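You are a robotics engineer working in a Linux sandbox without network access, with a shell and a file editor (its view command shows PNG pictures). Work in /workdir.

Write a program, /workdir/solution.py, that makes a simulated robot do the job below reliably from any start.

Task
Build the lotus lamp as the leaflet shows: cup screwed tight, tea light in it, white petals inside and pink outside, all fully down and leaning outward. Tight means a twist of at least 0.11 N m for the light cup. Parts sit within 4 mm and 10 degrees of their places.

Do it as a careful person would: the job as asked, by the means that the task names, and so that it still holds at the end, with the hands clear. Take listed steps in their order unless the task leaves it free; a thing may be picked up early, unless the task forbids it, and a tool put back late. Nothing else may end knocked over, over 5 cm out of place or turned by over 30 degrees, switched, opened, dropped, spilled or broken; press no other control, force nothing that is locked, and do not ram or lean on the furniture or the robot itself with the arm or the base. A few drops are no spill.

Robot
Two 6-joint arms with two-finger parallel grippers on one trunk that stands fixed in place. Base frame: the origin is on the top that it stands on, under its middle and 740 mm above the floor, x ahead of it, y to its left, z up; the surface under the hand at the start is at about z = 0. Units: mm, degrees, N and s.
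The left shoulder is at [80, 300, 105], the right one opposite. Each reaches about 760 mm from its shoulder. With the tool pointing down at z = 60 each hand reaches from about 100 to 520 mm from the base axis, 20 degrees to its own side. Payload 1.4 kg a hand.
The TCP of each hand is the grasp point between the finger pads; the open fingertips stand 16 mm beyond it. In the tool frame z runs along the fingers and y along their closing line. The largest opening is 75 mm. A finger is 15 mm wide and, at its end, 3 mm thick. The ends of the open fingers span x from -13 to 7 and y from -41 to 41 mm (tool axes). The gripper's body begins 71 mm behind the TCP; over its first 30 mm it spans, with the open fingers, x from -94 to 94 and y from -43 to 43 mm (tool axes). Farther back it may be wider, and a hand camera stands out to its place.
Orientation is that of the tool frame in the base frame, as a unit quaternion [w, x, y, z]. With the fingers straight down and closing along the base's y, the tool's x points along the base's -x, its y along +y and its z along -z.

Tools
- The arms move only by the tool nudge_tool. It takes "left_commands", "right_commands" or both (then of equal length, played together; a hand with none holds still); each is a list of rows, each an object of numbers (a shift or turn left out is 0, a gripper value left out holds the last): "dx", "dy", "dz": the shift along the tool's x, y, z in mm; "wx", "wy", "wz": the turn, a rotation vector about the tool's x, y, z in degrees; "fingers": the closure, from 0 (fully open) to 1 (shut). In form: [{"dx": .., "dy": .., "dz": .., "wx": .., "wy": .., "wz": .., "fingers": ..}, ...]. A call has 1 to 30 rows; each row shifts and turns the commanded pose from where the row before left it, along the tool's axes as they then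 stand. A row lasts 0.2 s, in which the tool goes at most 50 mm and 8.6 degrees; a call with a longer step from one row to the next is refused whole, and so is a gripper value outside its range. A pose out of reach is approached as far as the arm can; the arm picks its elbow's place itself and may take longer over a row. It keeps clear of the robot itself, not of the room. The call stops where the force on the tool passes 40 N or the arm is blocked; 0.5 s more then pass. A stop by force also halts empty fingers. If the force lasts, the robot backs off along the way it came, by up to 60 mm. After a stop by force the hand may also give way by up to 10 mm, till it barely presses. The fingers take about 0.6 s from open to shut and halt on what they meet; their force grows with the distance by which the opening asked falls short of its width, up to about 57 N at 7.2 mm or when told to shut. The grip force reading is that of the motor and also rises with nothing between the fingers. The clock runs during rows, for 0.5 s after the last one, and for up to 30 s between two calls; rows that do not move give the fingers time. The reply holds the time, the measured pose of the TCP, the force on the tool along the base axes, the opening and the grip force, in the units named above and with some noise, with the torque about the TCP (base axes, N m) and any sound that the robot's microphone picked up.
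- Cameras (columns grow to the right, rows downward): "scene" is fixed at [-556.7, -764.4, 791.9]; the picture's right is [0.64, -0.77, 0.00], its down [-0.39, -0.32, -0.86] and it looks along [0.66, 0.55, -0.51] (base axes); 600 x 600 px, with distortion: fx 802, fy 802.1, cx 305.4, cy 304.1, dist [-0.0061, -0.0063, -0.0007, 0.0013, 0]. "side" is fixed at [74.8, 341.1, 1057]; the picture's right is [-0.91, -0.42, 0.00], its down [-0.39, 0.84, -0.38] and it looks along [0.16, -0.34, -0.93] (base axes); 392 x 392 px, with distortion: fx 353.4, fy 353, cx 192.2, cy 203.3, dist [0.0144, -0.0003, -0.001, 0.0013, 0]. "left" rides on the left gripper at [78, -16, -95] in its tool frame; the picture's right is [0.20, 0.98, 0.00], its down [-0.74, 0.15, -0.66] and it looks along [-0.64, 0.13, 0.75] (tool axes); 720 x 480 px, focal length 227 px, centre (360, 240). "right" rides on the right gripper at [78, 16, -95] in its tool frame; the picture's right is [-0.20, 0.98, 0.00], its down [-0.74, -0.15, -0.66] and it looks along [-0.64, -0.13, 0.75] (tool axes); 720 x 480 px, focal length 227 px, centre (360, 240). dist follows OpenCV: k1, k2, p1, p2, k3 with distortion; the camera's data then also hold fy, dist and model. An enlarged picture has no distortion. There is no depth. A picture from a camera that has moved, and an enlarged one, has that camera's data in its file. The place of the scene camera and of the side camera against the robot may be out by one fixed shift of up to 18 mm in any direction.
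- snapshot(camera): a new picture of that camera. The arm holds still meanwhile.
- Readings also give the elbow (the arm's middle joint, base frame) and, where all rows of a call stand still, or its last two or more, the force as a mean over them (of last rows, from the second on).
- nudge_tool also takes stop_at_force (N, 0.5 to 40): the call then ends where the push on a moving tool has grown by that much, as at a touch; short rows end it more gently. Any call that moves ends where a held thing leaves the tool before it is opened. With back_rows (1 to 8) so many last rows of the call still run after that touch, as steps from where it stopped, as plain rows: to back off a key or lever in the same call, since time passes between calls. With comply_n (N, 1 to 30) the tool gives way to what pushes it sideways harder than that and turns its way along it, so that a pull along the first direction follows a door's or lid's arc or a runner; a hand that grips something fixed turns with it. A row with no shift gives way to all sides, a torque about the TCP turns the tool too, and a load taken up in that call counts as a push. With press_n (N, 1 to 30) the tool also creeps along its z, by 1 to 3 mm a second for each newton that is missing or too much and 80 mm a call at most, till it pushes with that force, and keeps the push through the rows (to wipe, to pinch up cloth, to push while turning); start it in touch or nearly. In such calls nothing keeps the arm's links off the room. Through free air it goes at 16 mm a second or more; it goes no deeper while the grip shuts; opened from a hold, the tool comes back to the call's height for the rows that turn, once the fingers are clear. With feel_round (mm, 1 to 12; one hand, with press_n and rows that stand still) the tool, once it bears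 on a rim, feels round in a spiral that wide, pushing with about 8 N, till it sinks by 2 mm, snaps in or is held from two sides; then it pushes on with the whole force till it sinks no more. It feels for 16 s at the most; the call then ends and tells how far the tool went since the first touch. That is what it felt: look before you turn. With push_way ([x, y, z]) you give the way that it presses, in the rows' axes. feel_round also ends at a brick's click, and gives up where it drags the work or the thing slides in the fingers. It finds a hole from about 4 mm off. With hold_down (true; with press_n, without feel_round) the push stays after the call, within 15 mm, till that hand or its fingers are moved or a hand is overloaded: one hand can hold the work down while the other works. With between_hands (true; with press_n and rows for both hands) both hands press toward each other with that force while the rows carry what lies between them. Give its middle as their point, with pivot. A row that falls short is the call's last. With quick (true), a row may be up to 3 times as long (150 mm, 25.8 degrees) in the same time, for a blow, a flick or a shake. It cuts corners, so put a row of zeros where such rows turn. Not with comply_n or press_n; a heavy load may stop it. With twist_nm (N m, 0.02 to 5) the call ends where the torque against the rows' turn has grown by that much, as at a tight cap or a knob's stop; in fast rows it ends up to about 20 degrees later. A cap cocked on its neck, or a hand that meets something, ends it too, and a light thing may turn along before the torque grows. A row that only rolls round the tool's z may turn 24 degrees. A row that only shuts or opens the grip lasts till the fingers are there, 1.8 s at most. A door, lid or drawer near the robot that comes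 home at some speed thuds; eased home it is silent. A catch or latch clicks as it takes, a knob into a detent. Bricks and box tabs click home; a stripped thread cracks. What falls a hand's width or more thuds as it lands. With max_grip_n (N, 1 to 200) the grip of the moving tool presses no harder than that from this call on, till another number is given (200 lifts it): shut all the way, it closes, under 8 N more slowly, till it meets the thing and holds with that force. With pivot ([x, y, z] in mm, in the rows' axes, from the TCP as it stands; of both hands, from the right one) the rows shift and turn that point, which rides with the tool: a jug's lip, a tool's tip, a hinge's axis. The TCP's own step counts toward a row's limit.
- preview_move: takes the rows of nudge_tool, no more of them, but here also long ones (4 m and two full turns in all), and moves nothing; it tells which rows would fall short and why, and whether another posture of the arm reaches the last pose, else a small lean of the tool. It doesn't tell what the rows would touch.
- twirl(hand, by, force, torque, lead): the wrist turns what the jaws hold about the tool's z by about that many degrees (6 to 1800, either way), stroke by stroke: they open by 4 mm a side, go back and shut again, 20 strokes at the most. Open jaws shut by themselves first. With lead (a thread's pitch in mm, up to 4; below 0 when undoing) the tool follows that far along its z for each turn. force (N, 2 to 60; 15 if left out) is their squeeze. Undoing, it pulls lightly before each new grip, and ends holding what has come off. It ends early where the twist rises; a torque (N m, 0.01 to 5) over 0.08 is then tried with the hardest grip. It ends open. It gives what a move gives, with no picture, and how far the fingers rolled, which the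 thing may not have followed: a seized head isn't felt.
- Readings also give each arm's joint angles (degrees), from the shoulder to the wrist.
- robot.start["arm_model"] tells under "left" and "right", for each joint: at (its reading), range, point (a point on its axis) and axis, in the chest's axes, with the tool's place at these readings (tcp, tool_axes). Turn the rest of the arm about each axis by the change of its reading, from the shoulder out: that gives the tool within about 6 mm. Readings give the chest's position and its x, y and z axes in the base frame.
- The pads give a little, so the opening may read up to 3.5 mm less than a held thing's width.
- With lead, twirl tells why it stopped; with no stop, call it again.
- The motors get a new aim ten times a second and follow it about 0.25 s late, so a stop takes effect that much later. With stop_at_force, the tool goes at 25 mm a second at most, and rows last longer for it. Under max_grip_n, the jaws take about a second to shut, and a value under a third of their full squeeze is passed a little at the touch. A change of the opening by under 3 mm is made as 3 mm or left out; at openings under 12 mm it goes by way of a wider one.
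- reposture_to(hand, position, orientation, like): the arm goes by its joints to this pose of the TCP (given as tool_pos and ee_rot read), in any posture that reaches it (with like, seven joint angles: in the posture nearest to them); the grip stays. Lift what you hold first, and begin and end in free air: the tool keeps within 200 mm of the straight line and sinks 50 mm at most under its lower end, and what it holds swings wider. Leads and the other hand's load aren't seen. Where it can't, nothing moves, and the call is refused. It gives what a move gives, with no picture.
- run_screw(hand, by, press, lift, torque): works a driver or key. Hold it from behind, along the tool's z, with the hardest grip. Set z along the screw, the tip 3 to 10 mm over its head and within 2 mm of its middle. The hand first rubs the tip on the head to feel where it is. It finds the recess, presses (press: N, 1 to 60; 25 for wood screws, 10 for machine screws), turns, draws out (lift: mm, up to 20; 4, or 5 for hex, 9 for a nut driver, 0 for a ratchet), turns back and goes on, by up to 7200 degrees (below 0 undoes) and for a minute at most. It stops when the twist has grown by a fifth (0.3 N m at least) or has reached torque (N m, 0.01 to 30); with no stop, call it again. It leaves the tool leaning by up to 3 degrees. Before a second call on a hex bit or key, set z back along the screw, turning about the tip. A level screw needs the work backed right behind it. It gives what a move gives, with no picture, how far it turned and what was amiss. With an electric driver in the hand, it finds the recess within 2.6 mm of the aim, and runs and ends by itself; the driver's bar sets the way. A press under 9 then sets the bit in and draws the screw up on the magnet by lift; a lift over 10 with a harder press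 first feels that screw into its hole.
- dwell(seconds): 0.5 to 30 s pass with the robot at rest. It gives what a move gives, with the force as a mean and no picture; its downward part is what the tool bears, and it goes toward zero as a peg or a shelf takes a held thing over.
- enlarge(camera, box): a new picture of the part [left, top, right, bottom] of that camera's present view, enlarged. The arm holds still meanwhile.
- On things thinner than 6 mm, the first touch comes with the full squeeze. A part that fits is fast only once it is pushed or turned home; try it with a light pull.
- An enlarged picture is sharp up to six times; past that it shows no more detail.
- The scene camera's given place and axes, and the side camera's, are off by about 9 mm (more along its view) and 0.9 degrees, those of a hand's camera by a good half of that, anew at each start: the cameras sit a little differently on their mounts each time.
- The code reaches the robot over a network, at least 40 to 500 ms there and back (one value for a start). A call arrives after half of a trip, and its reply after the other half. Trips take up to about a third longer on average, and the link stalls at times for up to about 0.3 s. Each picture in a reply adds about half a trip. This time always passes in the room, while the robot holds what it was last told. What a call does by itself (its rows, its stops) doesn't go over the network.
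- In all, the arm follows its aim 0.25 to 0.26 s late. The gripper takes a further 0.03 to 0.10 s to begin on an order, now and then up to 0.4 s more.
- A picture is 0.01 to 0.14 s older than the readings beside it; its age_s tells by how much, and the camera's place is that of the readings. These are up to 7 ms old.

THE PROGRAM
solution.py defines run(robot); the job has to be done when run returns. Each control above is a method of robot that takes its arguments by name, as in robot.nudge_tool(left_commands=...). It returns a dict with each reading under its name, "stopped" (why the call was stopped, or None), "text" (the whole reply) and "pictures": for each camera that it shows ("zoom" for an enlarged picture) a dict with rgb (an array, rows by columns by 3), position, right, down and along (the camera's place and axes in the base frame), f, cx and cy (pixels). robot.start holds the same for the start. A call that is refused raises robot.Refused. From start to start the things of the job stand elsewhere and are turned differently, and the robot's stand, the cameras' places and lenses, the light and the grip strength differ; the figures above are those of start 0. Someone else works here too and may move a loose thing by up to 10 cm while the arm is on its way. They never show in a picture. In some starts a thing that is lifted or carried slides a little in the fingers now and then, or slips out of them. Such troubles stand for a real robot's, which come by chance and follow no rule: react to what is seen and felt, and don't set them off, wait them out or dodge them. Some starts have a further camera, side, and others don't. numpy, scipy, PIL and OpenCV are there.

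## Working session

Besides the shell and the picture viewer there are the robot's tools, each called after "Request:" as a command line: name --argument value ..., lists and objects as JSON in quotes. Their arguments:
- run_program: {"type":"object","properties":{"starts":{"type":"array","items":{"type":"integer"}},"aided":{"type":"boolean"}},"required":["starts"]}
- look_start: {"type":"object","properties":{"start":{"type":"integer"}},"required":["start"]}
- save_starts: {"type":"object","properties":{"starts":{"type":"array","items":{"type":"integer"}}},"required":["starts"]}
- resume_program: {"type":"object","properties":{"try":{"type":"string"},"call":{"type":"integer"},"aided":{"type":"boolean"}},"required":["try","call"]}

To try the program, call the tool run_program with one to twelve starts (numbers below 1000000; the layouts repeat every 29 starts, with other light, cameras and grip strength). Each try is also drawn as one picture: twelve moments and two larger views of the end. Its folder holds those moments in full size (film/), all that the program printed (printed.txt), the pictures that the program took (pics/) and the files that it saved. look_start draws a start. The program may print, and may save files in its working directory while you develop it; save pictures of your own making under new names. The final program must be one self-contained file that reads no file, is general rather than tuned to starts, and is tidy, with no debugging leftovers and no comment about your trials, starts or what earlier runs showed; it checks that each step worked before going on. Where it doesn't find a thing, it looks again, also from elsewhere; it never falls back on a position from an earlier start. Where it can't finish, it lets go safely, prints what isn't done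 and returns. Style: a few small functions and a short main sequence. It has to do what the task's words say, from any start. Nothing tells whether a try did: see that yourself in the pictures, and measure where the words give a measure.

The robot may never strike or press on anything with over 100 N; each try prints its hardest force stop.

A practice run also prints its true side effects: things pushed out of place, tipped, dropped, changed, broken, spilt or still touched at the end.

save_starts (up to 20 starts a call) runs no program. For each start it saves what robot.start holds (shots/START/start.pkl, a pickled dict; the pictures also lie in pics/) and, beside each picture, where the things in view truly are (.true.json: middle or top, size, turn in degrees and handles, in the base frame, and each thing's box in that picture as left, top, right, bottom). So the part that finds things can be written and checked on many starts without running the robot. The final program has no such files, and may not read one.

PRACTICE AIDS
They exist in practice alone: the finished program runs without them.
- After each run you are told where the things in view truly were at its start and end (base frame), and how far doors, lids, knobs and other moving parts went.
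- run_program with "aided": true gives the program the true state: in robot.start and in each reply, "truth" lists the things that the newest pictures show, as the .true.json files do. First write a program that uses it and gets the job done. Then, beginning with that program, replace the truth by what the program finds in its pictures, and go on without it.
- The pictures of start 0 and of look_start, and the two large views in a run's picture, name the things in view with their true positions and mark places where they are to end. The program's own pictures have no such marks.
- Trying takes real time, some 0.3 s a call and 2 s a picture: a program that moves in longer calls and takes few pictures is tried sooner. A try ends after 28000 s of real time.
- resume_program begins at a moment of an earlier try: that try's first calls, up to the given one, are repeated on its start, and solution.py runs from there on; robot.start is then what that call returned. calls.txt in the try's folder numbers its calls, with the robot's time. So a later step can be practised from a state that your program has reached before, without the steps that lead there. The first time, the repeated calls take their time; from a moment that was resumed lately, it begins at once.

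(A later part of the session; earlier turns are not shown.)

```bash
cd /workdir; cat src/j_lamp.py src/k_main.py
```

```text
# ---------------------------------------------------------------- building the lamp

ORDER = (CUP, LIGHT, WHITE, PINK)
PROOF_TWIST = .3    # N m as read; with the joints' friction taken off, that leaves well over the 0.11 asked


class Job:
    """What is known of the job: the base's pose, the parts that lie about, and the seats that are filled."""

    def __init__(self, robot):
        self.cell, self.base = Cell(robot), None
        self.loose, self.filled = [], set()
        self.tight = False

    def lamp(self):
        """Points on the lamp, as far as it is built."""
        return apply(self.base, np.vstack([BASE.skin] + [apply(part.seats[k], part.skin) for part, k in self.filled]))

    def note(self, base=None):
        """Enters the lamp as an obstacle anew, at this pose if one is given."""
        self.base = self.base if base is None else base
        self.cell.put('lamp', self.lamp())

    def empty(self, part):
        return [k for k in range(len(part.seats)) if (part, k) not in self.filled]

    def missing(self):
        return [part for part in ORDER for _ in self.empty(part)]


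class Endings:
    """The grips with which a part can be let go in an empty seat: their costs, and the seat for each.
    Seats that few grips serve are made cheap, so that they are filled while there is still a choice of parts."""

    def __init__(self, job, part):
        self.job, self.costs, self.places = job, {}, {}
        yaws = [0] if isinstance(part, Petal) else range(0, 360, 45)
        self.seats = [(k, part.seats[k] @ turn('z', yaw) @ shift(z=part.drop)) for k in job.empty(part) for yaw in yaws]
        self.ease = dict.fromkeys(job.empty(part), 1)
        grips = [grip for grip in grips_of(part) if grip.name != 'tab' and grip.pose[2, 2] < .3]
        found = [way for arm in job.cell.arms for way in self.ways(arm, grips, .5)]
        for _, k, _, _ in found:
            self.ease[k] += 1
        self.enter(found)

    def ways(self, arm, grips, enough):
        return [((arm, grip), k, place, cost) for k, place in self.seats
                for grip, cost in placings(self.job.cell, arm, self.job.base @ place, grips, enough).items()]

    def enter(self, ways):
        for end, k, place, cost in ways:
            cost += 1.5 * np.log(self.ease[k])
            if cost < self.costs.get(end, np.inf):
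                self.costs[end], self.places[end] = cost, (k, place)


def level_at(part, pose):
    """How low the fingers may go beside a measured part: they may just touch the table that it lies on."""
    lowest = apply(pose, part.skin)[:, 2].min()
    return (lowest if -8 < lowest < 4.5 else 0.) - .8


def starts_at(job, thing):
    """Costs and links of all grips that can pick the thing up; it costs more if others lie on it."""
    cell, skin = job.cell, thing.skin()
    others = [other.skin() for other in job.loose if other is not thing]
    covered = sum(((cdist(other[:, :2], skin[:, :2]) < 3) & (other[:, None, 2] > skin[:, 2] + 6)).any() for other in others)
    cell.put(thing, None)
    cell.floor = level_at(thing.part, thing.pose)
    starts = [(cost + 4 * covered, (arm, grip, thing)) for arm in cell.arms for cost, grip in picks(cell, arm, thing.part, thing.pose)]
    cell.floor = 0.
    cell.put(thing, skin)
    return starts


def remeasure(job, arm, thing):
    """Measures a loose thing, and its neighbours as far as they show. Returns the pictures."""
    job.cell.park(job.cell.other(arm))
    thing.pose, views = measure(job.cell, arm, thing.part, thing.part.guesses(thing.pose))
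    for other in job.loose:
        if other is not thing and cdist(other.skin(), thing.skin()).min() < 25:
            found = best_fit(other.part, other.part.guesses(other.pose), views)
            if sure(found) and found.count > 80:
                other.pose = found.pose
                job.cell.put(other, other.skin())
    return views


def fetch(job, part, endings):
    """Picks up the part of this kind that is easiest to bring to a seat. Returns the arm that holds it."""
    cell, measured, views = job.cell, None, []
    starts = {thing: starts_at(job, thing) for thing in job.loose if thing.part is part}
    if not starts:
        raise Trouble('no loose %s is to be seen' % part.name)
    for attempt in range(7):
        links = [(cost - (2 + attempt) * (link[::2] == measured), link) for each in starts.values() for cost, link in each]
        if links:
            arm, grip, thing = (cheapest(cell, part, links, endings.costs) or [min(links, key=lead)[1]])[0]
        else:
            thing = list(starts)[attempt % len(starts)]
            arm, grip = cell.arms[int(thing.pose[1, 3] < 0)], None
        if (arm, thing) == measured and grip:
            seize(cell, arm, part, thing.pose, grip, views)
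            job.loose.remove(thing)
            cell.put(thing, None)
            cell.slide(arm, shift(z=35) @ arm.tool(arm.goal()), 12)
            return arm
        measured, views = (arm, thing), remeasure(job, arm, thing)
        starts[thing] = starts_at(job, thing)
    raise Trouble('no %s can be picked up' % part.name)


def lay_down(job, arm):
    """Puts the part in the hand on a free spot of the table, if it can where both arms reach it."""
    cell, part = job.cell, arm.load
    spots = grid(np.arange(140, 480, 20), np.arange(-460, 461, 20), [20])
    spots = spots[np.argsort(abs(spots[:, 1]) / 8 + abs(spots[:, 0] - 280) / 8 - np.minimum(cell.tree.query(spots)[0], 85))[:25]]
    lying = turn('x', (105, -55)) if isinstance(part, Petal) else [np.eye(4)]
    for attitude in [*lying, *turn('x', 180) @ turn('y', (0, 30, -30)) @ arm.hold]:
        poses = turn('z', np.arange(0, 360, 20)) @ attitude @ shift(*-part.centre)
        poses = shift(*-apply(poses, part.centre).T) @ poses
        lowest = min(apply(poses[0], part.skin)[:, 2].min(), apply(poses[0] @ inv(arm.hold), FINGERTIPS)[2] - 3)
        poses = (shift(spots[:, 0], spots[:, 1], 2 - lowest)[:, None] @ poses).reshape(-1, 4, 4)
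        tools = [replace(arm.grip, pose=pose @ inv(arm.hold), cost=k / 150) for k, pose in enumerate(poses)]
        ways = options(cell, arm, tools, [(np.eye(4), 0, None), (np.eye(4), 30, None), (shift(z=40), 0, 0)], 0)
        if ways:
            tool = min(ways, key=ways.get).pose
            cell.park(cell.other(arm))
            cell.travel(arm, arm.solve(shift(z=40) @ tool)[0])
            cell.slide(arm, tool, 5, stop_at_force=15)
            let_go(cell, arm)
            return
    raise Trouble('there is no room to put the %s down' % part.name)


def anchor(job, views):
    """Finds the base in these pictures, and shifts their cameras so that they agree on its pose."""
    found = []
    for view in views:
        view.slack = .01
        found.append(fit(BASE, job.base, [view], (2.5, 2.5, 2, .3, .3, 1), (5, 3, 2, 1.2, 1, 1)))
    good = [each.pose for each in found if each.share > .5 and each.count > 40]
    if not good:
        raise Trouble('the base is not where it was')
    job.note(upright(job.base @ motion(twist(inv(job.base) @ np.array(good)).mean(0))))
    for view, each in zip(views, found):
        view.slack = 1.5
        if each.share > .3 and each.count > 40:
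            view.slack = 4 * each.spread[:3, :3] + .01 * np.eye(3)
            view.place(job.base @ inv(each.pose) @ view.pose)


def exact(part, found):
    """Whether the fit tells the place of the part's foot well enough to enter it."""
    slopes = np.c_[np.eye(3), np.radians(np.cross(found.pose[:3, :3] @ part.centre, np.eye(3))).T][:2]
    blur = np.sqrt(np.trace(slopes @ found.spread @ slopes.T))
    return found.share > .68 and blur < .36 if isinstance(part, Petal) else sure(found)


def sight_load(job, arm):
    """Measures the part in the hand against the base, with both arms' cameras."""
    cell, part, found = job.cell, arm.load, None
    pose = arm.tool() @ arm.hold
    views = [cell.look(arm, (apply(pose, part.centre) + apply(job.base, BASE.centre)) / 2, 90)]
    for view in close_views(cell, cell.other(arm), apply(pose, part.balls[part.balls[:, 2] < 30]), 90, 4, 22):
        views.append(view)
        if len(views) > 2:
            anchor(job, views)
            found = best_fit(part, holds(arm), views, favour=1.2)
            if exact(part, found):
                break
    if not found or found.share < .35:
        raise Trouble('the %s is not seen in the hand' % part.name)
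    return found.pose


def sink(cell, arm, place):
    """Lowers the part in the hand from just over the mouth to that pose. Tells False where it is held up on the way."""
    mouth = arm.load.mouth - arm.load.drop
    aim = cell.come_down(arm, shift(z=mouth + 3) @ place @ inv(arm.hold), arm.hold[:3, 3], 4)
    for height, extra in [(height, 0) for height in (mouth - 4.5, mouth - 10) if height > 3] + [(0, 2)]:
        cell.slide(arm, shift(z=height - extra - mouth - 3) @ aim, 2, stop_at_force=20)
        off = (arm.tool() @ arm.hold - place)[:3, 3]
        if off[2] > height + 2.7 or norm(off[:2]) > 3:
            return False
    return True


def seat(job, arm, k, place):
    """Sets the part in the hand into its seat and lets go. Tells False, with the part still held, if that needs another plan."""
    cell, part = job.cell, arm.load
    hover = shift(z=part.mouth - part.drop + 9) @ place
    cell.park(cell.other(arm))
    cell.travel(arm, arm.solve(job.base @ shift(z=APPROACH) @ place @ inv(arm.hold))[0])
    for attempt in range(4):
        cell.slide(arm, shift(z=4) @ job.base @ hover @ inv(arm.hold), 6)
        cell.come_down(arm, job.base @ hover @ inv(arm.hold), PADS, 1)
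        arm.hold = inv(arm.tool()) @ sight_load(job, arm)
        if not placings(cell, arm, job.base @ place, [held(arm)], -3):
            break
        if sink(cell, arm, job.base @ place @ shift(*RNG.normal(0, .3 * attempt, 2))):
            let_go(cell, arm, 7, 25)
            job.filled.add((part, k))
            job.note()
            views = [cell.look(each, apply(job.base @ place, part.centre), 70) for each in cell.arms if not each.parked()]
            if shown(part, job.base @ part.seats[k], views) < .5:
                raise Trouble('the %s has not stayed in its seat' % part.name)
            return True
        cell.withdraw(arm, shift(z=(hover[2, 3] - (arm.tool() @ arm.hold)[2, 3])) @ arm.tool())
    cell.withdraw(arm, shift(z=APPROACH + place[2, 3] - hover[2, 3]) @ arm.tool(arm.goal()))
    return False


def fit_part(job, part):
    """Brings one part of this kind from the table to an empty seat."""
    endings = Endings(job, part)
    arm = fetch(job, part, endings)
    for _ in range(6):
        grip = held(arm)
        endings.enter(endings.ways(arm, [grip], -1))
        links = cheapest(job.cell, part, [(0, (arm, grip, arm))], endings.costs)
        if not links:
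            break
        if len(links) > 1:
            arm = hand_over(job.cell, arm, *links[1][1:])
        elif seat(job, arm, *endings.places[arm, grip]):
            return
    raise Trouble('the %s cannot be seated as it is held' % part.name)


def longest_stroke(job):
    """The arm that can turn the cup farthest in one go, with its grips along that way, 5 degrees apart and clockwise."""
    best, place = (None, []), job.base @ CUP.seats[0] @ shift(z=3)
    for arm, lean in itertools.product(job.cell.arms, (0, -12, 12, -20, 20)):
        grip = grips_at('wall', shift(z=22), 45.6, [6.], [180 + lean])[0]
        grips = [replace(grip, pose=place @ turn('z', -yaw) @ grip.pose) for yaw in range(0, 360, 5)]
        free = options(job.cell, arm, grips, [(shift(z=up), 0, None) for up in (0, 35)], 1.5)
        for first in range(len(grips)):
            stroke = list(itertools.takewhile(free.__contains__, grips[first:] + grips[:first]))[:40]
            if len(stroke) > len(best[1]) + abs(lean) / 6:
                best = arm, stroke
    if len(best[1]) < 6:
        raise Trouble('no arm can turn the cup')
    return best


def bears_twist(cell, arm, path):
    """Turns on in small steps, and tells whether the twist rises to that of a tight cup."""
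    for q in np.linspace(path[0], path[5], 20)[1:]:
        cell.follow(arm, [q])
        if arm.moment[2] > PROOF_TWIST:
            return True
    return False


def tighten(job):
    """Screws the cup down stroke by stroke till the twist rises, and then proves it tight."""
    cell = job.cell
    arm, stroke = longest_stroke(job)
    opening, planned = stroke[0].opening, job.base
    cell.park(cell.other(arm))
    cell.travel(arm, arm.solve(shift(z=35) @ stroke[len(stroke) // 2].pose)[0], opening)
    anchor(job, [cell.look(arm, apply(job.base, BASE.centre), 100)])
    poses = job.base @ inv(planned) @ np.array([grip.pose for grip in stroke])
    cell.slide(arm, poses[len(poses) // 2], 6, stop_at_force=20)
    path, stopped = arm.solve(poses)[0], None
    for _ in range(30):
        arm.realign(.5)
        cell.follow(arm, path[norm(path - arm.q).argmin()::-1])
        cell.shut(arm, 28)
        if abs(arm.width - 44) > 3:
            job.filled.discard((CUP, 0))
            raise Trouble('the cup is not on its stud')
        if stopped:
            job.tight, stopped = bears_twist(cell, arm, path), None
        else:
            stopped = cell.follow(arm, path[1:], twist_nm=.2)
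        cell.open_to(arm, opening)
        if job.tight:
            cell.withdraw(arm, shift(z=35) @ arm.tool(arm.goal()))
            return
    raise Trouble('the cup does not get tight')


# ---------------------------------------------------------------- the job

def inspect(job):
    """Looks the lamp over, and notes which seats are truly filled."""
    cell = job.cell
    arm = cell.arms[int(job.base[1, 3] < 0)]
    cell.park(cell.other(arm))
    job.note(find_base(cell, arm, job.base))
    if job.tight:
        views = list(close_views(cell, arm, apply(job.base, circle(60, 90)), 135, 3, 48, 170))
        job.filled = {(CUP, 0)} | {(part, k) for part in ORDER[1:] for k, place in enumerate(part.seats)
                                   if shown(part, job.base @ place, views) > (.45 if part is LIGHT else .72)}
        job.note()


def survey(job):
    """Finds the parts that are still needed, and all that is in the way."""
    cell = job.cell
    cell.middle = job.base[1, 3]
    places = grid(np.arange(90, 601, 50), cell.middle + np.arange(-500, 501, 50), [10])
    told = np.tile(np.eye(3) / 6, (len(places), 1, 1))
    views = [view for arm in cell.arms for view in overviews(cell, arm, told, places)]
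    job.note(find_base(cell, cell.arms[1], job.base))
    job.loose, rest = read_table(views, job.lamp(), cell.middle, job.missing())
    cell.floor, cell.wall = 0., 750.
    cell.put('rest', rest)
    for thing in job.loose:
        cell.put(thing, thing.skin())


def clear_hands(job):
    """Lets go of what is not safely held, puts down what is, and takes both arms out of the way."""
    cell = job.cell
    if all(arm.load for arm in cell.arms):
        let_go(cell, cell.arms[0])
    for arm in sorted(cell.arms, key=lambda arm: bool(arm.load)):
        if arm.pinching and not arm.load:
            cell.open_to(arm, arm.width + 12 if arm.width > 3.5 else 14)
        if cell.clearance(arm, arm.q) < 12:
            cell.withdraw(arm, shift(z=APPROACH) @ arm.tool() if arm.load else arm.tool() @ shift(z=-APPROACH))
        if arm.load:
            lay_down(job, arm)
        cell.park(arm)


def build(job):
    """Goes on from whatever state the job is in, up to the last check."""
    if job.base is None:
        job.note(calibrate(job.cell))
    else:
        job.cell.forget(135. if len(job.filled) > 1 else 100.)
        inspect(job)
    survey(job)
    for part in ORDER:
        while job.empty(part):
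            fit_part(job, part)
        if not job.tight:
            tighten(job)
    inspect(job)
    if job.missing():
        raise Trouble('a %s is not in its seat' % job.missing()[0].name)


def works(step, job):
    try:
        step(job)
    except Trouble as trouble:
        print('Trouble:', trouble)
        return False
    return True


def run(robot):
    job = Job(robot)
    for _ in range(16):
        built = works(build, job)
        if works(clear_hands, job) and built:
            print('The lamp is built.')
            return
    undone = [part.name for part in job.missing()] + ['tightening the cup'] * (not job.tight)
    print('Not done:', ', '.join(undone) or 'the last check')
```

```bash
cd /workdir; cat src/h_grips.py src/i_hands.py
```

```text
# ---------------------------------------------------------------- ways to hold a part

TIP = 16.           # of the fingers, beyond the tool's point
APPROACH = 45.      # the last of the way to a part or a seat is straight
PASS = 3.           # the cost of a hand-over
PLAY = {'wall': (2, .3, 2, .7, 1.5, .7), 'tab': (2.5, .7, 2.5, 6, 6, 6), 'blade': (2.5, .7, 2.5, 4, 8, 4)}


@dataclass(eq=False)
class Grip:
    name: str
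    pose: np.ndarray    # of the tool in the part's frame
    width: float
    opening: float      # to come and go with
    cost: float


def grips_at(name, frame, width, depths, angles, cost=0.):
    """Grips that close along the frame's y, on its origin, from these directions and so deep."""
    return [Grip(name, frame @ turn('y', angle) @ turn('z', flip) @ shift(.4 * depth - 2, 0, depth - TIP),
                 width, min(width + 12, 75), cost + 12 / (depth + 2))
            for angle in angles for flip in (0, 180) for depth in depths]


@functools.cache
def grips_of(part):
    """A petal is held by its edges only: on something as thin as its faces the squeeze jumps and cracks it."""
    if not isinstance(part, Petal):
        width, height = (45.6, 22.) if part is CUP else (38., 19.)
        leans = (0, 12, 24, 36, 60, 90, 120, 150)
        return [grip for around in range(0, 180, 15) for lean in {*leans, *[-lean for lean in leans], 180}
                for grip in grips_at('wall', turn('z', around) @ shift(z=height), width, [6.], [180 + lean], min(abs(lean), 36) / 12)]
    around = np.arange(0, 360, 10.)
    grips = grips_at('tab', shift(z=12) @ turn('z', 90), 18., (2., 4., 7.), around)
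    for along, roll, depth in ((5, 0, 4.), (19, 0, 4.), (14, -13, 3.), (14, 13, 3.), (6, -13, 4.), (6, 13, 4.)):
        grips += grips_at('tab', shift(z=along) @ turn('z', 90 + roll), 18., [depth], around, .5 + abs(roll) / 9)
    corners = part.half(part.STATIONS, [1]).reshape(2, -1, 3).mean(0)
    for i, j in ((3, 3), (2, 3), (3, 2), (2, 4), (4, 2), (1, 4), (4, 1)):
        one, other = corners[i], corners[j] * [-1, 1, 1]
        frame = shift(*(one + other) / 2) @ facing(one - other) @ turn('x', 90)
        grips += grips_at('blade', frame, norm(one - other) + 1.5, (1.5, 4., 9.), around, .5 + abs(i - j) / 3)
    skin = cKDTree(part.skin)

    def roomy(grip):
        centres, radii = gripper_balls(1, [grip.width + 1] + [grip.opening] * 3)
        return (skin.query(apply(grip.pose @ shift(z=[0, -10, -25, -APPROACH]), centres), distance_upper_bound=40)[0] - radii).min() > -.3

    return [grip for grip in grips if roomy(grip)]


@functools.cache
def relays(part):
    """A few firm grips from all sides, for the way between two hand-overs."""
    least = {name: min((grip.cost for grip in grips_of(part) if grip.name == name), default=0) for name in PLAY}
    return [grip for grip in grips_of(part) if grip.cost == least[grip.name]][::3]


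def held(arm):
    """The grip as it has turned out."""
    return replace(arm.grip, pose=inv(arm.hold))


def options(cell, arm, grips, stations, enough):
    """The grips that have enough room at all stations, each with a cost. A station is the part's pose, how far the
    tool is drawn back, and how much wider than the grip the fingers stand (None: as wide as they come with)."""
    poses, widths, openings = [np.array([getattr(grip, key) for grip in grips]) for key in ('pose', 'width', 'opening')]
    solved = [arm.solve(pose @ poses @ shift(z=-back)) for pose, back, _ in stations]
    spare = np.min([spare for _, spare in solved], 0)
    gaps = np.where(spare > 1.5 + np.clip(enough, 0, 1.5), 99., -99.)
    for (q, _), (_, _, wider) in zip(solved, stations):
        left = gaps > enough
        if left.any():
            width = openings if wider is None else widths + wider
            gaps[left] = np.minimum(gaps[left], cell.clearance(arm, q[left], width[left], ahead=True))
    costs = np.interp(gaps, (-3, -1, 0, 1, 3, 8), (20, 8, 4, 2.2, 1, 0)) + 8 / spare.clip(1)
    return {grip: grip.cost + cost for grip, gap, cost in zip(grips, gaps, costs) if gap > enough}


def picks(cell, arm, part, pose):
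    stations = [(pose, back, None) for back in (0, 15, APPROACH)] + [(shift(z=up) @ pose, 0, 0) for up in (15, 35)]
    found = options(cell, arm, grips_of(part), stations, -2.5)
    return [(found[grip], grip) for name, most in (('wall', None), ('tab', 25), ('blade', 25))
            for grip in sorted((grip for grip in found if grip.name == name), key=found.get)[:most]]


def placings(cell, arm, pose, grips, enough):
    stations = [(pose, back, 7) for back in (0, 12, 25)] + [(shift(z=up) @ pose, 0, 0) for up in (20, APPROACH)]
    return options(cell, arm, grips, stations, enough)


def room_between(giver, given, taken):
    """The gap between two grippers on one part, while one comes and the other goes."""
    (first, first_radii), (second, second_radii) = gripper_balls(giver.side, given.opening), gripper_balls(-giver.side, taken.opening)
    return min((cdist(apply(given.pose @ shift(z=-gone), first), apply(taken.pose @ shift(z=-coming), second))
                - first_radii[:, None] - second_radii).min() for gone, coming in ((0, 0), (25, 0), (0, 25)))


MEETINGS = shift(*RNG.uniform((190, -130, 140), (400, 130, 320), (4000, 3)).T) @ motion(
    np.c_[np.zeros((4000, 3)), Rotation.random(4000, RNG).as_rotvec(degrees=True)])


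def meeting(cell, part, giver, given, taker, taken):
    """A pose of the part in free air at which both arms can hold it, or None."""
    if room_between(giver, given, taken) < 6:
        return None
    poses = MEETINGS @ shift(*-part.centre)
    spares = 22 - poses[:, 2, 3] / 30 + np.minimum(cdist(poses[:, :2, 3], cell.obstacles['lamp'][::40, :2]).min(1), 60) / 6
    for arm, grip, back in ((giver, given, 0), (taker, taken, 0), (giver, given, APPROACH), (taker, taken, APPROACH)):
        spares = np.minimum(spares, arm.solve(poses @ grip.pose @ shift(z=-back))[1])
        poses, spares = poses[spares > 8], spares[spares > 8]
    for pose in poses[np.argsort(-spares)[:10]]:
        q = [arm.solve(pose @ grip.pose @ shift(z=[0, -APPROACH]))[0] for arm, grip in ((giver, given), (taker, taken))]
        (first, first_radii), (second, second_radii) = giver.balls(q[0][0], 40), taker.balls(q[1][0], 40)
        gaps = cdist(first, second) - first_radii[:, None] - second_radii
        if min(gaps[90:].min(), gaps[:, 90:].min(), cell.room_gaps(apply(pose, part.balls)).min()) > 25 and all(
                cell.clearance(arm, angles, 60, ahead=True).min() > 20 for arm, angles in zip((giver, taker), q)):
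            return pose
    return None


def cheapest(cell, part, starts, ends):
    """The cheapest chain of grips from a start to an end, with a hand-over between any two, or None.
    A link is an arm, its grip, and where that is taken. `starts` holds costs and links, `ends` the costs of (arm, grip)."""
    least, order, done = min(ends.values(), default=0), itertools.count(), set()

    def entry(cost, links):
        return cost + ends.get(links[-1][:2], PASS + least), next(order), cost, links

    heap = sorted(entry(cost, [link]) for cost, link in starts)
    for _ in range(12000):
        if not heap or not ends:
            break
        _, _, cost, (*before, (arm, grip, where)) = heapq.heappop(heap)
        if (arm, grip) in done:
            continue
        where = meeting(cell, part, *before[-1][:2], arm, grip) if before else where
        if where is None:
            continue
        links, other = before + [(arm, grip, where)], cell.other(arm)
        if (arm, grip) in ends:
            return links
        done.add((arm, grip))
        for taken in [end for owner, end in ends if owner is other] + relays(part) * (len(links) < 3):
            if taken.name != grip.name or taken.name == 'wall':
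                heapq.heappush(heap, entry(cost + PASS + taken.cost, links + [(other, taken, None)]))
    return None


# ---------------------------------------------------------------- measuring, taking and passing parts

FINGERTIPS, PADS = np.array([0, 0, TIP]), np.array([0, 0, TIP - 5])
GRIP_FORCE = 20.


def plain_behind(eyes, points):
    """For each eye and point: whether the point is seen against the table, not the leaflet or the room."""
    rays = points - eyes[:, None]
    ground = points + rays * (points[:, 2] / np.maximum(-rays[..., 2], 1e-3))[..., None]
    return (ground[..., 0] > -50) & (ground[..., 0] < 550) & (abs(ground[..., 1]) < 700)


def close_views(cell, arm, points, radius, count, elevation=30., near=130.):
    """Yields up to so many enlarged pictures of the points, each from the place that adds most to the ones before."""
    target, points = points.mean(0), points[::len(points) // 20 + 1]
    q = np.vstack([cell.viewpoints(arm, target, near + least, near + most, elevation)[0] for least, most in ((0, 100), (100, 290))])
    eyes = arm.camera(q)[:, :3, 3]
    seen = (cell.visible(arm, eyes, points) * (.3 + .7 * plain_behind(eyes, points))).mean(1)
    gains, told = sharpness(eyes, target[None], seen[:, None] ** .8)[:, 0], np.eye(3) / 10
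    ways, fresh = unit(eyes - target), np.ones(len(q), bool)
    for _ in range(count + 3):
        if not count or not fresh.any():
            break
        best = np.where(fresh, np.linalg.slogdet(told + gains)[1] - norm((q - arm.q) * LEVERS) / 1000, -np.inf).argmax()
        fresh &= ways @ ways[best] < .98
        try:
            cell.travel(arm, q[best])
        except NoWay:
            continue
        told, count = told + gains[best], count - 1
        view = cell.look(arm, target, radius)
        view.slack = 1.2
        yield view


def size(part):
    return norm(part.skin - part.centre).max()


def sure(found):
    return found.share > .55 and found.count > 30


def measure(cell, arm, part, guesses):
    """The part's pose from close looks, and these."""
    views = []
    for more in (18, 45):
        views += close_views(cell, arm, apply(guesses[0][0], part.balls), size(part) + more, 2)
        found = views and best_fit(part, guesses, views)
        if found and sure(found):
            return found.pose, views
        guesses = guesses + [(shift(*RNG.normal(0, 6, 3)) @ pose, doubt) for pose, doubt in guesses * 2]
    raise Trouble('the %s is not where it was' % part.name)


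def holds(arm, more=(2, 2, 2, .7, .7, .7)):
    """Poses that the part in the hand may have, each with its covariance: it can shift and swing between the pads."""
    tool = arm.tool()
    lever = apply(tool @ arm.hold, arm.load.centre) - apply(tool, PADS)
    slopes = np.kron(np.eye(2), tool[:3, :3])
    slopes[:3, 3:] = np.radians(np.cross(tool[:3, :3].T, lever)).T
    doubt = (slopes * np.square(PLAY[arm.grip.name])) @ slopes.T + np.diag(np.square(more))
    return [(tool @ shift(*PADS) @ turn('y', swing) @ shift(*-PADS) @ arm.hold, doubt) for swing in (0, -15, 15)]


def seize(cell, arm, part, pose, grip, views):
    """Goes to the part, looks once more, moves in and shuts the fingers on it."""
    cell.travel(arm, arm.solve(pose @ grip.pose @ shift(z=-APPROACH))[0], grip.opening)
    view = cell.look(arm, apply(pose, part.centre), size(part) + 10)
    if shown(part, pose, [view]) < .45:
        raise Trouble('the %s has been moved' % part.name)
    if plain_behind(view.pose[None, :3, 3], apply(pose, part.balls)).mean() > .7:
        view.slack = .4
        pose = fit(part, pose, views + [view], (3, 3, 3, 2, 2, 2), (4, 3, 2, 1.2, 1)).pose
    cell.slide(arm, pose @ grip.pose @ shift(z=-14), 12)
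    if cell.slide(arm, pose @ grip.pose, 4, stop_at_force=25) and apart(arm.tool(), pose @ grip.pose)[0] > 4:
        grip.cost += 3
        raise Trouble('the fingers met something on their way to the %s' % part.name)
    cell.settle(arm, pose @ grip.pose, FINGERTIPS)
    cell.shut(arm, GRIP_FORCE)
    if not -6 < arm.width - grip.width < 3:
        grip.cost += 3
        raise Trouble('the fingers missed the %s' % part.name)
    pads = shift(*PADS)
    slid = twist(inv(arm.tool() @ pads) @ pose @ grip.pose @ pads) * [1, 0, 1, 0, 1, 0]
    arm.load, arm.grip, arm.hold = part, grip, pads @ motion(slid) @ inv(grip.pose @ pads)


def let_go(cell, arm, wider=12., back=APPROACH):
    cell.open_to(arm, arm.grip.width + wider)
    cell.withdraw(arm, arm.tool(arm.goal()) @ shift(z=-back))


def hand_over(cell, giver, taken, place):
    """Passes the part to the other arm, unless it lies too far otherwise in the hand than planned. Returns who holds it."""
    part, taker = giver.load, cell.other(giver)
    cell.park(taker)
    cell.travel(giver, giver.solve(place @ inv(giver.hold))[0])
    pose, views = measure(cell, taker, part, holds(giver))
    giver.hold = inv(giver.tool()) @ pose
    if room_between(giver, held(giver), taken) < 2.5 or taker.solve(pose @ taken.pose @ shift(z=[0, -APPROACH]))[1].min() < 1:
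        return giver
    seize(cell, taker, part, pose, taken, views)
    let_go(cell, giver)
    return taker
```

```bash
cd /workdir; cat src/f_cell.py src/g_setup.py
```

```text
# ---------------------------------------------------------------- moving and looking

LEAN = .45      # of the leaflet


def joint_line(start, end, step):
    count = int(norm((end - start) * LEVERS) / step) + 1
    return np.linspace(start, end, count + 1)[1:]


def ball_gaps(centres, radii, others, other_radii):
    """For each ball, the gap to the nearest of the others."""
    gaps = np.full(centres.shape[:-1], 99.)
    reach = radii[:, None] + 30
    near = ((centres > (others - other_radii[:, None]).min(0) - reach)
            & (centres < (others + other_radii[:, None]).max(0) + reach)).all(-1)
    gaps[near] = (cdist(centres[near], others) - other_radii).min(1)
    return np.where(near, gaps - radii, 99.)


def in_sight(eyes, points, centres, radii, beyond=0.):
    """For each eye and point: whether the line through them misses the balls, up to so far beyond the point."""
    seen = np.zeros((len(eyes), len(points)), bool)
    for k, offsets in enumerate(centres - eyes[:, None]):
        rays = points - eyes[k]
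        along = unit(rays) @ offsets.T
        hit = along > np.sqrt(np.maximum((offsets ** 2).sum(1) - radii ** 2, 0))
        seen[k] = ~(hit & (along < norm(rays)[:, None] + beyond)).any(1)
    return seen


class Cell:
    """The robot in its room. It moves the arms clear of all that is known to be there."""
    MAST = np.vstack([circle(45, 20), circle(45, 60), *[circle(30, z, 12) for z in range(80, 500, 20)]])

    def __init__(self, robot):
        self.robot = robot
        self.arms = [Arm(name, robot.start) for name in ('left', 'right')]
        self.middle = 0.    # of the strip of the table that is surveyed
        self.forget(100.)

    def forget(self, height):
        """Takes the table for unknown: the arms then stay so high above it, and well before the leaflet."""
        self.floor, self.wall, self.obstacles = height, 500., {}
        self.put('mast', self.MAST)

    def other(self, arm):
        return self.arms[arm is self.arms[0]]

    def put(self, key, points):
        """Enters an obstacle; with None, takes it out."""
        self.obstacles.pop(key, None)
        if points is not None:
            self.obstacles[key] = points
        self.tree = cKDTree(np.vstack(list(self.obstacles.values())))

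    def room_gaps(self, points):
        """Distances from the table, the things on it, the leaflet behind them and whatever is beside the surveyed strip."""
        x, y, z = np.moveaxis(points, -1, 0)
        beside = np.maximum(610 - abs(y - self.middle), z - np.clip(x - 200, 80, 300))
        gaps = np.minimum.reduce([z - self.floor, .9 * (self.wall + LEAN * z - x), beside])
        low = (z < 220) | (x < 120) | (x > 500)
        gaps[low] = np.minimum(gaps[low], self.tree.query(points[low], distance_upper_bound=80)[0])
        return gaps

    def clearance(self, arm, q, width=None, ahead=False):
        """The least gap of the arm and its load at these joint angles; more room is left far from the fingertips.
        For planning `ahead`, the load is left out and the other arm is taken as parked."""
        other = self.other(arm)
        centres, radii = arm.balls(q, width)
        radii = radii + arm.padding
        own = norm(centres[..., 64:90:2, None, :] - centres[..., None, 98:, :]) - radii[64:90:2, None] - radii[98:]
        centres, radii = centres[..., :101, :], radii[:101]
        if arm.load and not ahead:
            centres = np.concatenate([centres, apply(arm.tool(q) @ arm.hold, arm.load.balls)], -2)
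            radii = np.r_[radii, np.full(len(arm.load.balls), 2.)]
        gaps = np.minimum(self.room_gaps(centres) - radii,
                          ball_gaps(centres, radii, *(other.balls(other.rest) if ahead else other.body())))
        wrist = apply(turn('z', -q[..., 0]) @ chain(q)[4], np.zeros(3))[..., 0]
        guard = arm.guard(q, arm.width if width is None else width)
        return np.minimum.reduce([gaps.min(-1), own.min((-1, -2)) + 15, 3 * (guard - 3), wrist - 40])

    def command(self, mover, tool, **arguments):
        try:
            reply = dict(getattr(self.robot, tool)(**arguments))
        except self.robot.Refused as refusal:
            raise Trouble('a move was refused: %s' % refusal) from None
        if 'out of reach' in reply['text']:
            reply['stopped'] = reply['stopped'] or 'out of reach'
        for arm in self.arms:
            arm.read(reply)
            if reply['stopped'] and arm is mover or max(apart(arm.aim, arm.reading) / np.array([20, 5])) > 1:
                arm.aim = arm.reading
        for arm in self.arms:
            if arm.load and (arm.width < 3.5 or arm is mover and 'left the tool' in reply['text']):
                part, arm.load = arm.load, None
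                raise Trouble('the %s slipped out of the fingers' % part.name)
        return reply

    def follow(self, arm, path, **options):
        """Drives through these joint angles, a row each. Tells why it stopped, or None."""
        for poses in np.array_split(arm.shoulder @ chain(np.array(path))[-1], (len(path) + 29) // 30):
            steps = twist(inv(np.concatenate([[arm.aim], poses[:-1]])) @ poses)
            arm.aim = poses[-1]
            stopped = self.rows(arm, [dict(zip(('dx', 'dy', 'dz', 'wx', 'wy', 'wz'), step)) for step in steps.tolist()], **options)
            if stopped:
                return stopped
        return None

    def rows(self, arm, rows, **options):
        return self.command(arm, 'nudge_tool', **{arm.name + '_commands': rows}, **options)['stopped']

    def open_to(self, arm, width):
        arm.pinching, arm.load = False, None
        self.rows(arm, [{'fingers': float(np.clip(1 - width / 75, 0, 1))}])

    def shut(self, arm, force):
        arm.pinching = True
        self.rows(arm, [{'fingers': 1.}], max_grip_n=force)

    def slide(self, arm, pose, step=20., **options):
        """Moves the tool straight to a true pose."""
        path, spare = arm.solve(between(arm.tool(arm.goal()), pose, step, min(step, 7)))
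        if spare.min() < -2:
            raise NoWay('the straight way leaves the reach of the arm')
        return self.follow(arm, path, **options)

    def withdraw(self, arm, pose):
        """Moves the tool straight toward a true pose, as far as the arm reaches."""
        path, spare = arm.solve(between(arm.tool(arm.goal()), pose, 10, 5))
        within = np.minimum.accumulate(np.minimum(spare + 2, arm.guard(path, arm.width))) > 0
        if within.any():
            self.follow(arm, path[within])

    def settle(self, arm, pose, point):
        """Makes up for the joints' friction, which keeps this point of the tool from its place at that pose."""
        for _ in range(2):
            miss = apply(pose, point) - apply(arm.tool(), point)
            if 1.2 < norm(miss) < 6:
                self.slide(arm, shift(*miss) @ arm.tool(arm.goal()))

    def come_down(self, arm, pose, point, rounds):
        """Brings this point of the tool down to its place at that pose, and tells the aim that does so.
        Friction holds each joint back against its last motion, so the same way is gone again with that lag made up for."""
        goal, above = arm.solve(shift(z=[0, 9]) @ pose)[0]
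        run_up = np.copysign(np.maximum(abs(above - goal), STICKING), above - goal) * np.array([1, 1, .6, .3, 0])[:, None]
        aim = pose
        for _ in range(rounds):
            path = arm.solve(aim)[0] + run_up
            self.follow(arm, [*joint_line(arm.goal(), path[0], 12), *path[1:]])
            miss = apply(pose, point) - apply(arm.tool(), point)
            aim = shift(*np.clip(miss, -5, 5)) @ aim
            if norm(miss[:2]) < .45:
                break
        return shift(0, 0, miss[2]) @ arm.tool(arm.goal())

    def route(self, arm, goal):
        """Joint angles to pass on a free way to the goal."""
        ends = np.array([arm.q, goal])
        tight = np.minimum(self.clearance(arm, ends), 12) - 1.5
        if tight[1] < -4:
            raise NoWay('no room for the %s arm at its goal' % arm.name)

        def free(start, end):
            path = joint_line(start, end, 10)
            wanted = np.minimum((tight + .1 * norm((path[:, None] - ends) * LEVERS)).min(1), 12)
            return all((self.clearance(arm, path[i::4]) > wanted[i::4]).all() for i in range(min(4, len(path))))

        if free(*ends):
            return [goal]
        trees = [[[end]] for end in ends]
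        for attempt in range(500):
            spread = np.array([10, 12, 12, 15, 15, 20]) * (.5 + attempt / 50) ** .5
            share = RNG.choice([0, .5, 1])
            via = np.clip(ends[0] + share * (ends[1] - ends[0]) + [0, -12, 0, 0, 0, 0] + spread * RNG.normal(size=6), LOW + 3, HIGH - 3)
            if self.clearance(arm, via) < 12 or via[2] < 22 or not 10 < via[1:4].sum() < 270:
                continue
            ways = [next((way + [via] for way in [tree[0], *sorted(tree[1:], key=lambda w: norm((w[-1] - via) * LEVERS))[:2]]
                          if free(way[-1], via)), None) for tree in trees]
            if all(ways):
                return ways[0][1:] + ways[1][-2::-1]
            for tree, way in zip(trees, ways):
                tree += [way] if way else []
        raise NoWay('no free way for the %s arm' % arm.name)

    def travel(self, arm, goal, opening=None):
        """Goes to these joint angles by a free way, with the fingers so far open."""
        if opening is not None and opening < arm.width - 1:
            self.open_to(arm, opening)
        arm.realign(.25)
        path, start = [], arm.goal()
        for end in self.route(arm, goal):
            shares = np.linspace(0, 1, 101)
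            poses = chain(start + shares[:, None] * (end - start))[-1]
            distance, angle = apart(poses[:-1], poses[1:])
            effort = np.r_[0, np.cumsum(np.maximum(distance / 45, angle / 8))]
            shares = np.interp(np.linspace(0, effort[-1], int(effort[-1]) + 2)[1:], effort, shares)
            path += [*(start + shares[:, None] * (end - start)), end]
            start = end
        stopped = self.follow(arm, path[:-1])
        if stopped not in (None, 'out of reach'):
            raise Trouble('the %s arm was held up: %s' % (arm.name, stopped))
        if max(apart(arm.tool(), arm.tool(goal)) / np.array([18, 5])) > 1:
            raise NoWay('the %s arm does not get to its goal' % arm.name)
        if opening is not None and opening > arm.width + 1:
            self.open_to(arm, opening)

    def park(self, arm):
        if not arm.parked():
            self.travel(arm, arm.rest)

    def look(self, arm, target=None, radius=None):
        """A picture from the arm's camera, enlarged around the target if there is one."""
        if target is None:
            picture = self.robot.snapshot(camera=arm.name)['pictures'][arm.name]
        else:
            x, y, z = apply(inv(arm.camera(arm.q)), target)
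            half = np.clip(227 * radius * norm([x, y, z]) / z ** 2, 40, 240) * np.array([1.5, 1])
            middle = np.clip(227 * np.array([x, y]) / z + (360, 240), half, (720, 480) - half)
            box = [int(edge) for edge in (*(middle - half), *(middle + half))]
            picture = self.robot.enlarge(camera=arm.name, box=box)['pictures']['zoom']
        view = View(arm, picture)
        for body in self.arms:
            centres, radii = body.balls(body.q)
            for name, lump in LUMPS.items():
                if body is not arm or name != 'camera':
                    view.hide(centres[lump], radii[lump] * 1.15 + .7)
        return view

    def viewpoints(self, arm, target, near, far, elevation=30., count=4000):
        """Free joint angles from which the camera looks at the target, and the directions it is seen from."""
        ways = unit(RNG.normal(size=(count, 3)) + [0, 0, .7])
        ways = ways[ways[:, 2] > np.sin(np.radians(elevation))]
        roll, down, aside, distance = RNG.uniform((0, -28, -27, near), (360, -14, 27, far), (len(ways), 4)).T
        cameras = shift(*(target + ways * distance[:, None]).T) @ facing(-ways) @ turn('z', roll) @ turn('y', aside) @ turn('x', down)
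        q, spare = arm.solve(cameras @ inv(arm.eye()))
        q, ways, eyes = [values[spare > 4][:300] for values in (q, ways, cameras[:, :3, 3])]
        centres, radii = arm.balls(q)
        good = in_sight(eyes, target[None], centres[:, 93:], radii[93:] + 25)[:, 0] & (self.clearance(arm, q) > 14)
        good &= ball_gaps(centres, radii + 15, *self.other(arm).body()).min(-1) > 25
        return q[good], ways[good]

    def visible(self, arm, eyes, points):
        """Which of the points the arm's camera sees from each of these places."""
        near = [apply(body.tool() @ body.hold, body.load.skin) for body in self.arms if body.load]
        near = np.vstack(near + [self.tree.data[self.tree.query_ball_point(points.mean(0), 130)]])
        near = near[(cdist(near, points).min(1) > 7) & (near[:, 2] > points[:, 2].min())]
        near = np.unique(np.round(near / 6) * 6, axis=0)
        centres, radii = self.other(arm).balls(self.other(arm).q)
        return in_sight(eyes, points, near, 4.5) & in_sight(eyes, points, centres, radii * 1.15 + 1, 1e3)


def telling_views(cell, arm, target, count):
    """Viewpoints on the base that together tell most about the arm's errors, in a short order."""
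    q, _ = cell.viewpoints(arm, target, 150, max(300, norm(target - arm.shoulder[:3, 3]) - 250), 38, 12000)
    q = q[cell.visible(arm, arm.camera(q)[:, :3, 3], target + circle(40, count=6)).mean(1) > .8]
    if not len(q):
        raise Trouble('the %s arm cannot see the base' % arm.name)
    top = shift(*target)
    seen = inv(arm.camera(q)) @ top
    slopes = np.stack([twist(inv(top) @ arm.camera(q, arm.errors + change) @ seen) for change in np.diag(Arm.DOUBT)], -1)
    slopes /= np.array([.4, .4, .5, .2, .2, .15])[:, None] * np.maximum(norm(seen[:, :3, 3]) / 200, 1)[:, None, None]
    gains, known, chosen = slopes.transpose(0, 2, 1) @ slopes, np.eye(len(Arm.DOUBT)), []
    for _ in range(count):
        best = np.linalg.slogdet(known + gains)[1].argmax()
        known, chosen = known + gains[best], chosen + [q[best]]
        gains[best] = 0
    return short_order(arm.q, chosen)


def short_order(start, stops):
    stops, ordered = list(stops), [start]
    while stops:
        ordered.append(stops.pop(np.argmin([abs(stop - ordered[-1]).max() for stop in stops])))
    return ordered[1:]


def search_base(cell, arm):
    """Looks over the table till the base is in view."""
    middle = np.array([400., 80, 50])
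    for attempt in range(8):
        q, ways = cell.viewpoints(arm, middle + attempt * RNG.normal(0, 20, 3) * [1, 2, 0], 280, 420, 35)
        cell.travel(arm, q[(norm((q - arm.q) * LEVERS) - 500 * ways[:, 2]).argmin()])
        view = cell.look(arm)
        place = base_place(view, middle, 300)
        if place is not None and place[0, 3] < 560:
            return place
    raise Trouble('the base is not to be seen')


def look_at_base(cell, arm, base):
    """A picture of the base from where the arm stands and the base's pose in it; wider if it isn't where it was."""
    for radius, within in ((105, 45), (230, 140)):
        view = cell.look(arm, apply(base, BASE.centre), radius)
        found = sight_base(view, base, within)
        if found:
            break
    return view, found


def find_base(cell, arm, base):
    """The pose that the base has now."""
    for attempt in range(5):
        guess = base if attempt < 2 else search_base(cell, arm) @ turn('z', twist(base)[5])
        q, ways = cell.viewpoints(arm, apply(guess, BASE.centre), 170, 380, 40)
        if len(q):
            cell.travel(arm, q[(norm((q - arm.q) * LEVERS) * RNG.uniform(1, 1 + attempt, len(q)) - 900 * ways[:, 2]).argmin()])
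            _, found = look_at_base(cell, arm, guess)
            if found:
                return upright(found.pose)
    raise Trouble('the base cannot be measured')


def calibrate(cell):
    """Learns both arms' errors from many looks at the base, and returns the base's pose."""
    sightings, base = [], None
    for arm, count in zip(cell.arms * 3, (2, 7, 6, 1, 3, 3)):
        cell.park(cell.other(arm))
        base = search_base(cell, arm) if base is None else base
        for q in telling_views(cell, arm, apply(base, BASE.centre), count):
            cell.travel(arm, q)
            view, found = look_at_base(cell, arm, base)
            if found:
                sightings.append(Sighting.of(view, found))
                base = upright(found.pose)
        if min(sum(s.arm is arm for s in sightings) for arm in cell.arms) < 6 or count > 3:
            continue
        cost, errors, base, misfits = adjust(cell.arms, sightings)
        if misfits.max() > 8:
            cost, errors, base, misfits = min((adjust(cell.arms, sightings, k) for k in range(1, len(sightings))), key=lead)
        if misfits.max() <= 8:
            cell.arms[0].errors, cell.arms[1].errors = errors
            return base
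        sightings.pop(misfits.argmax())
    raise Trouble('the arms could not be calibrated')
```

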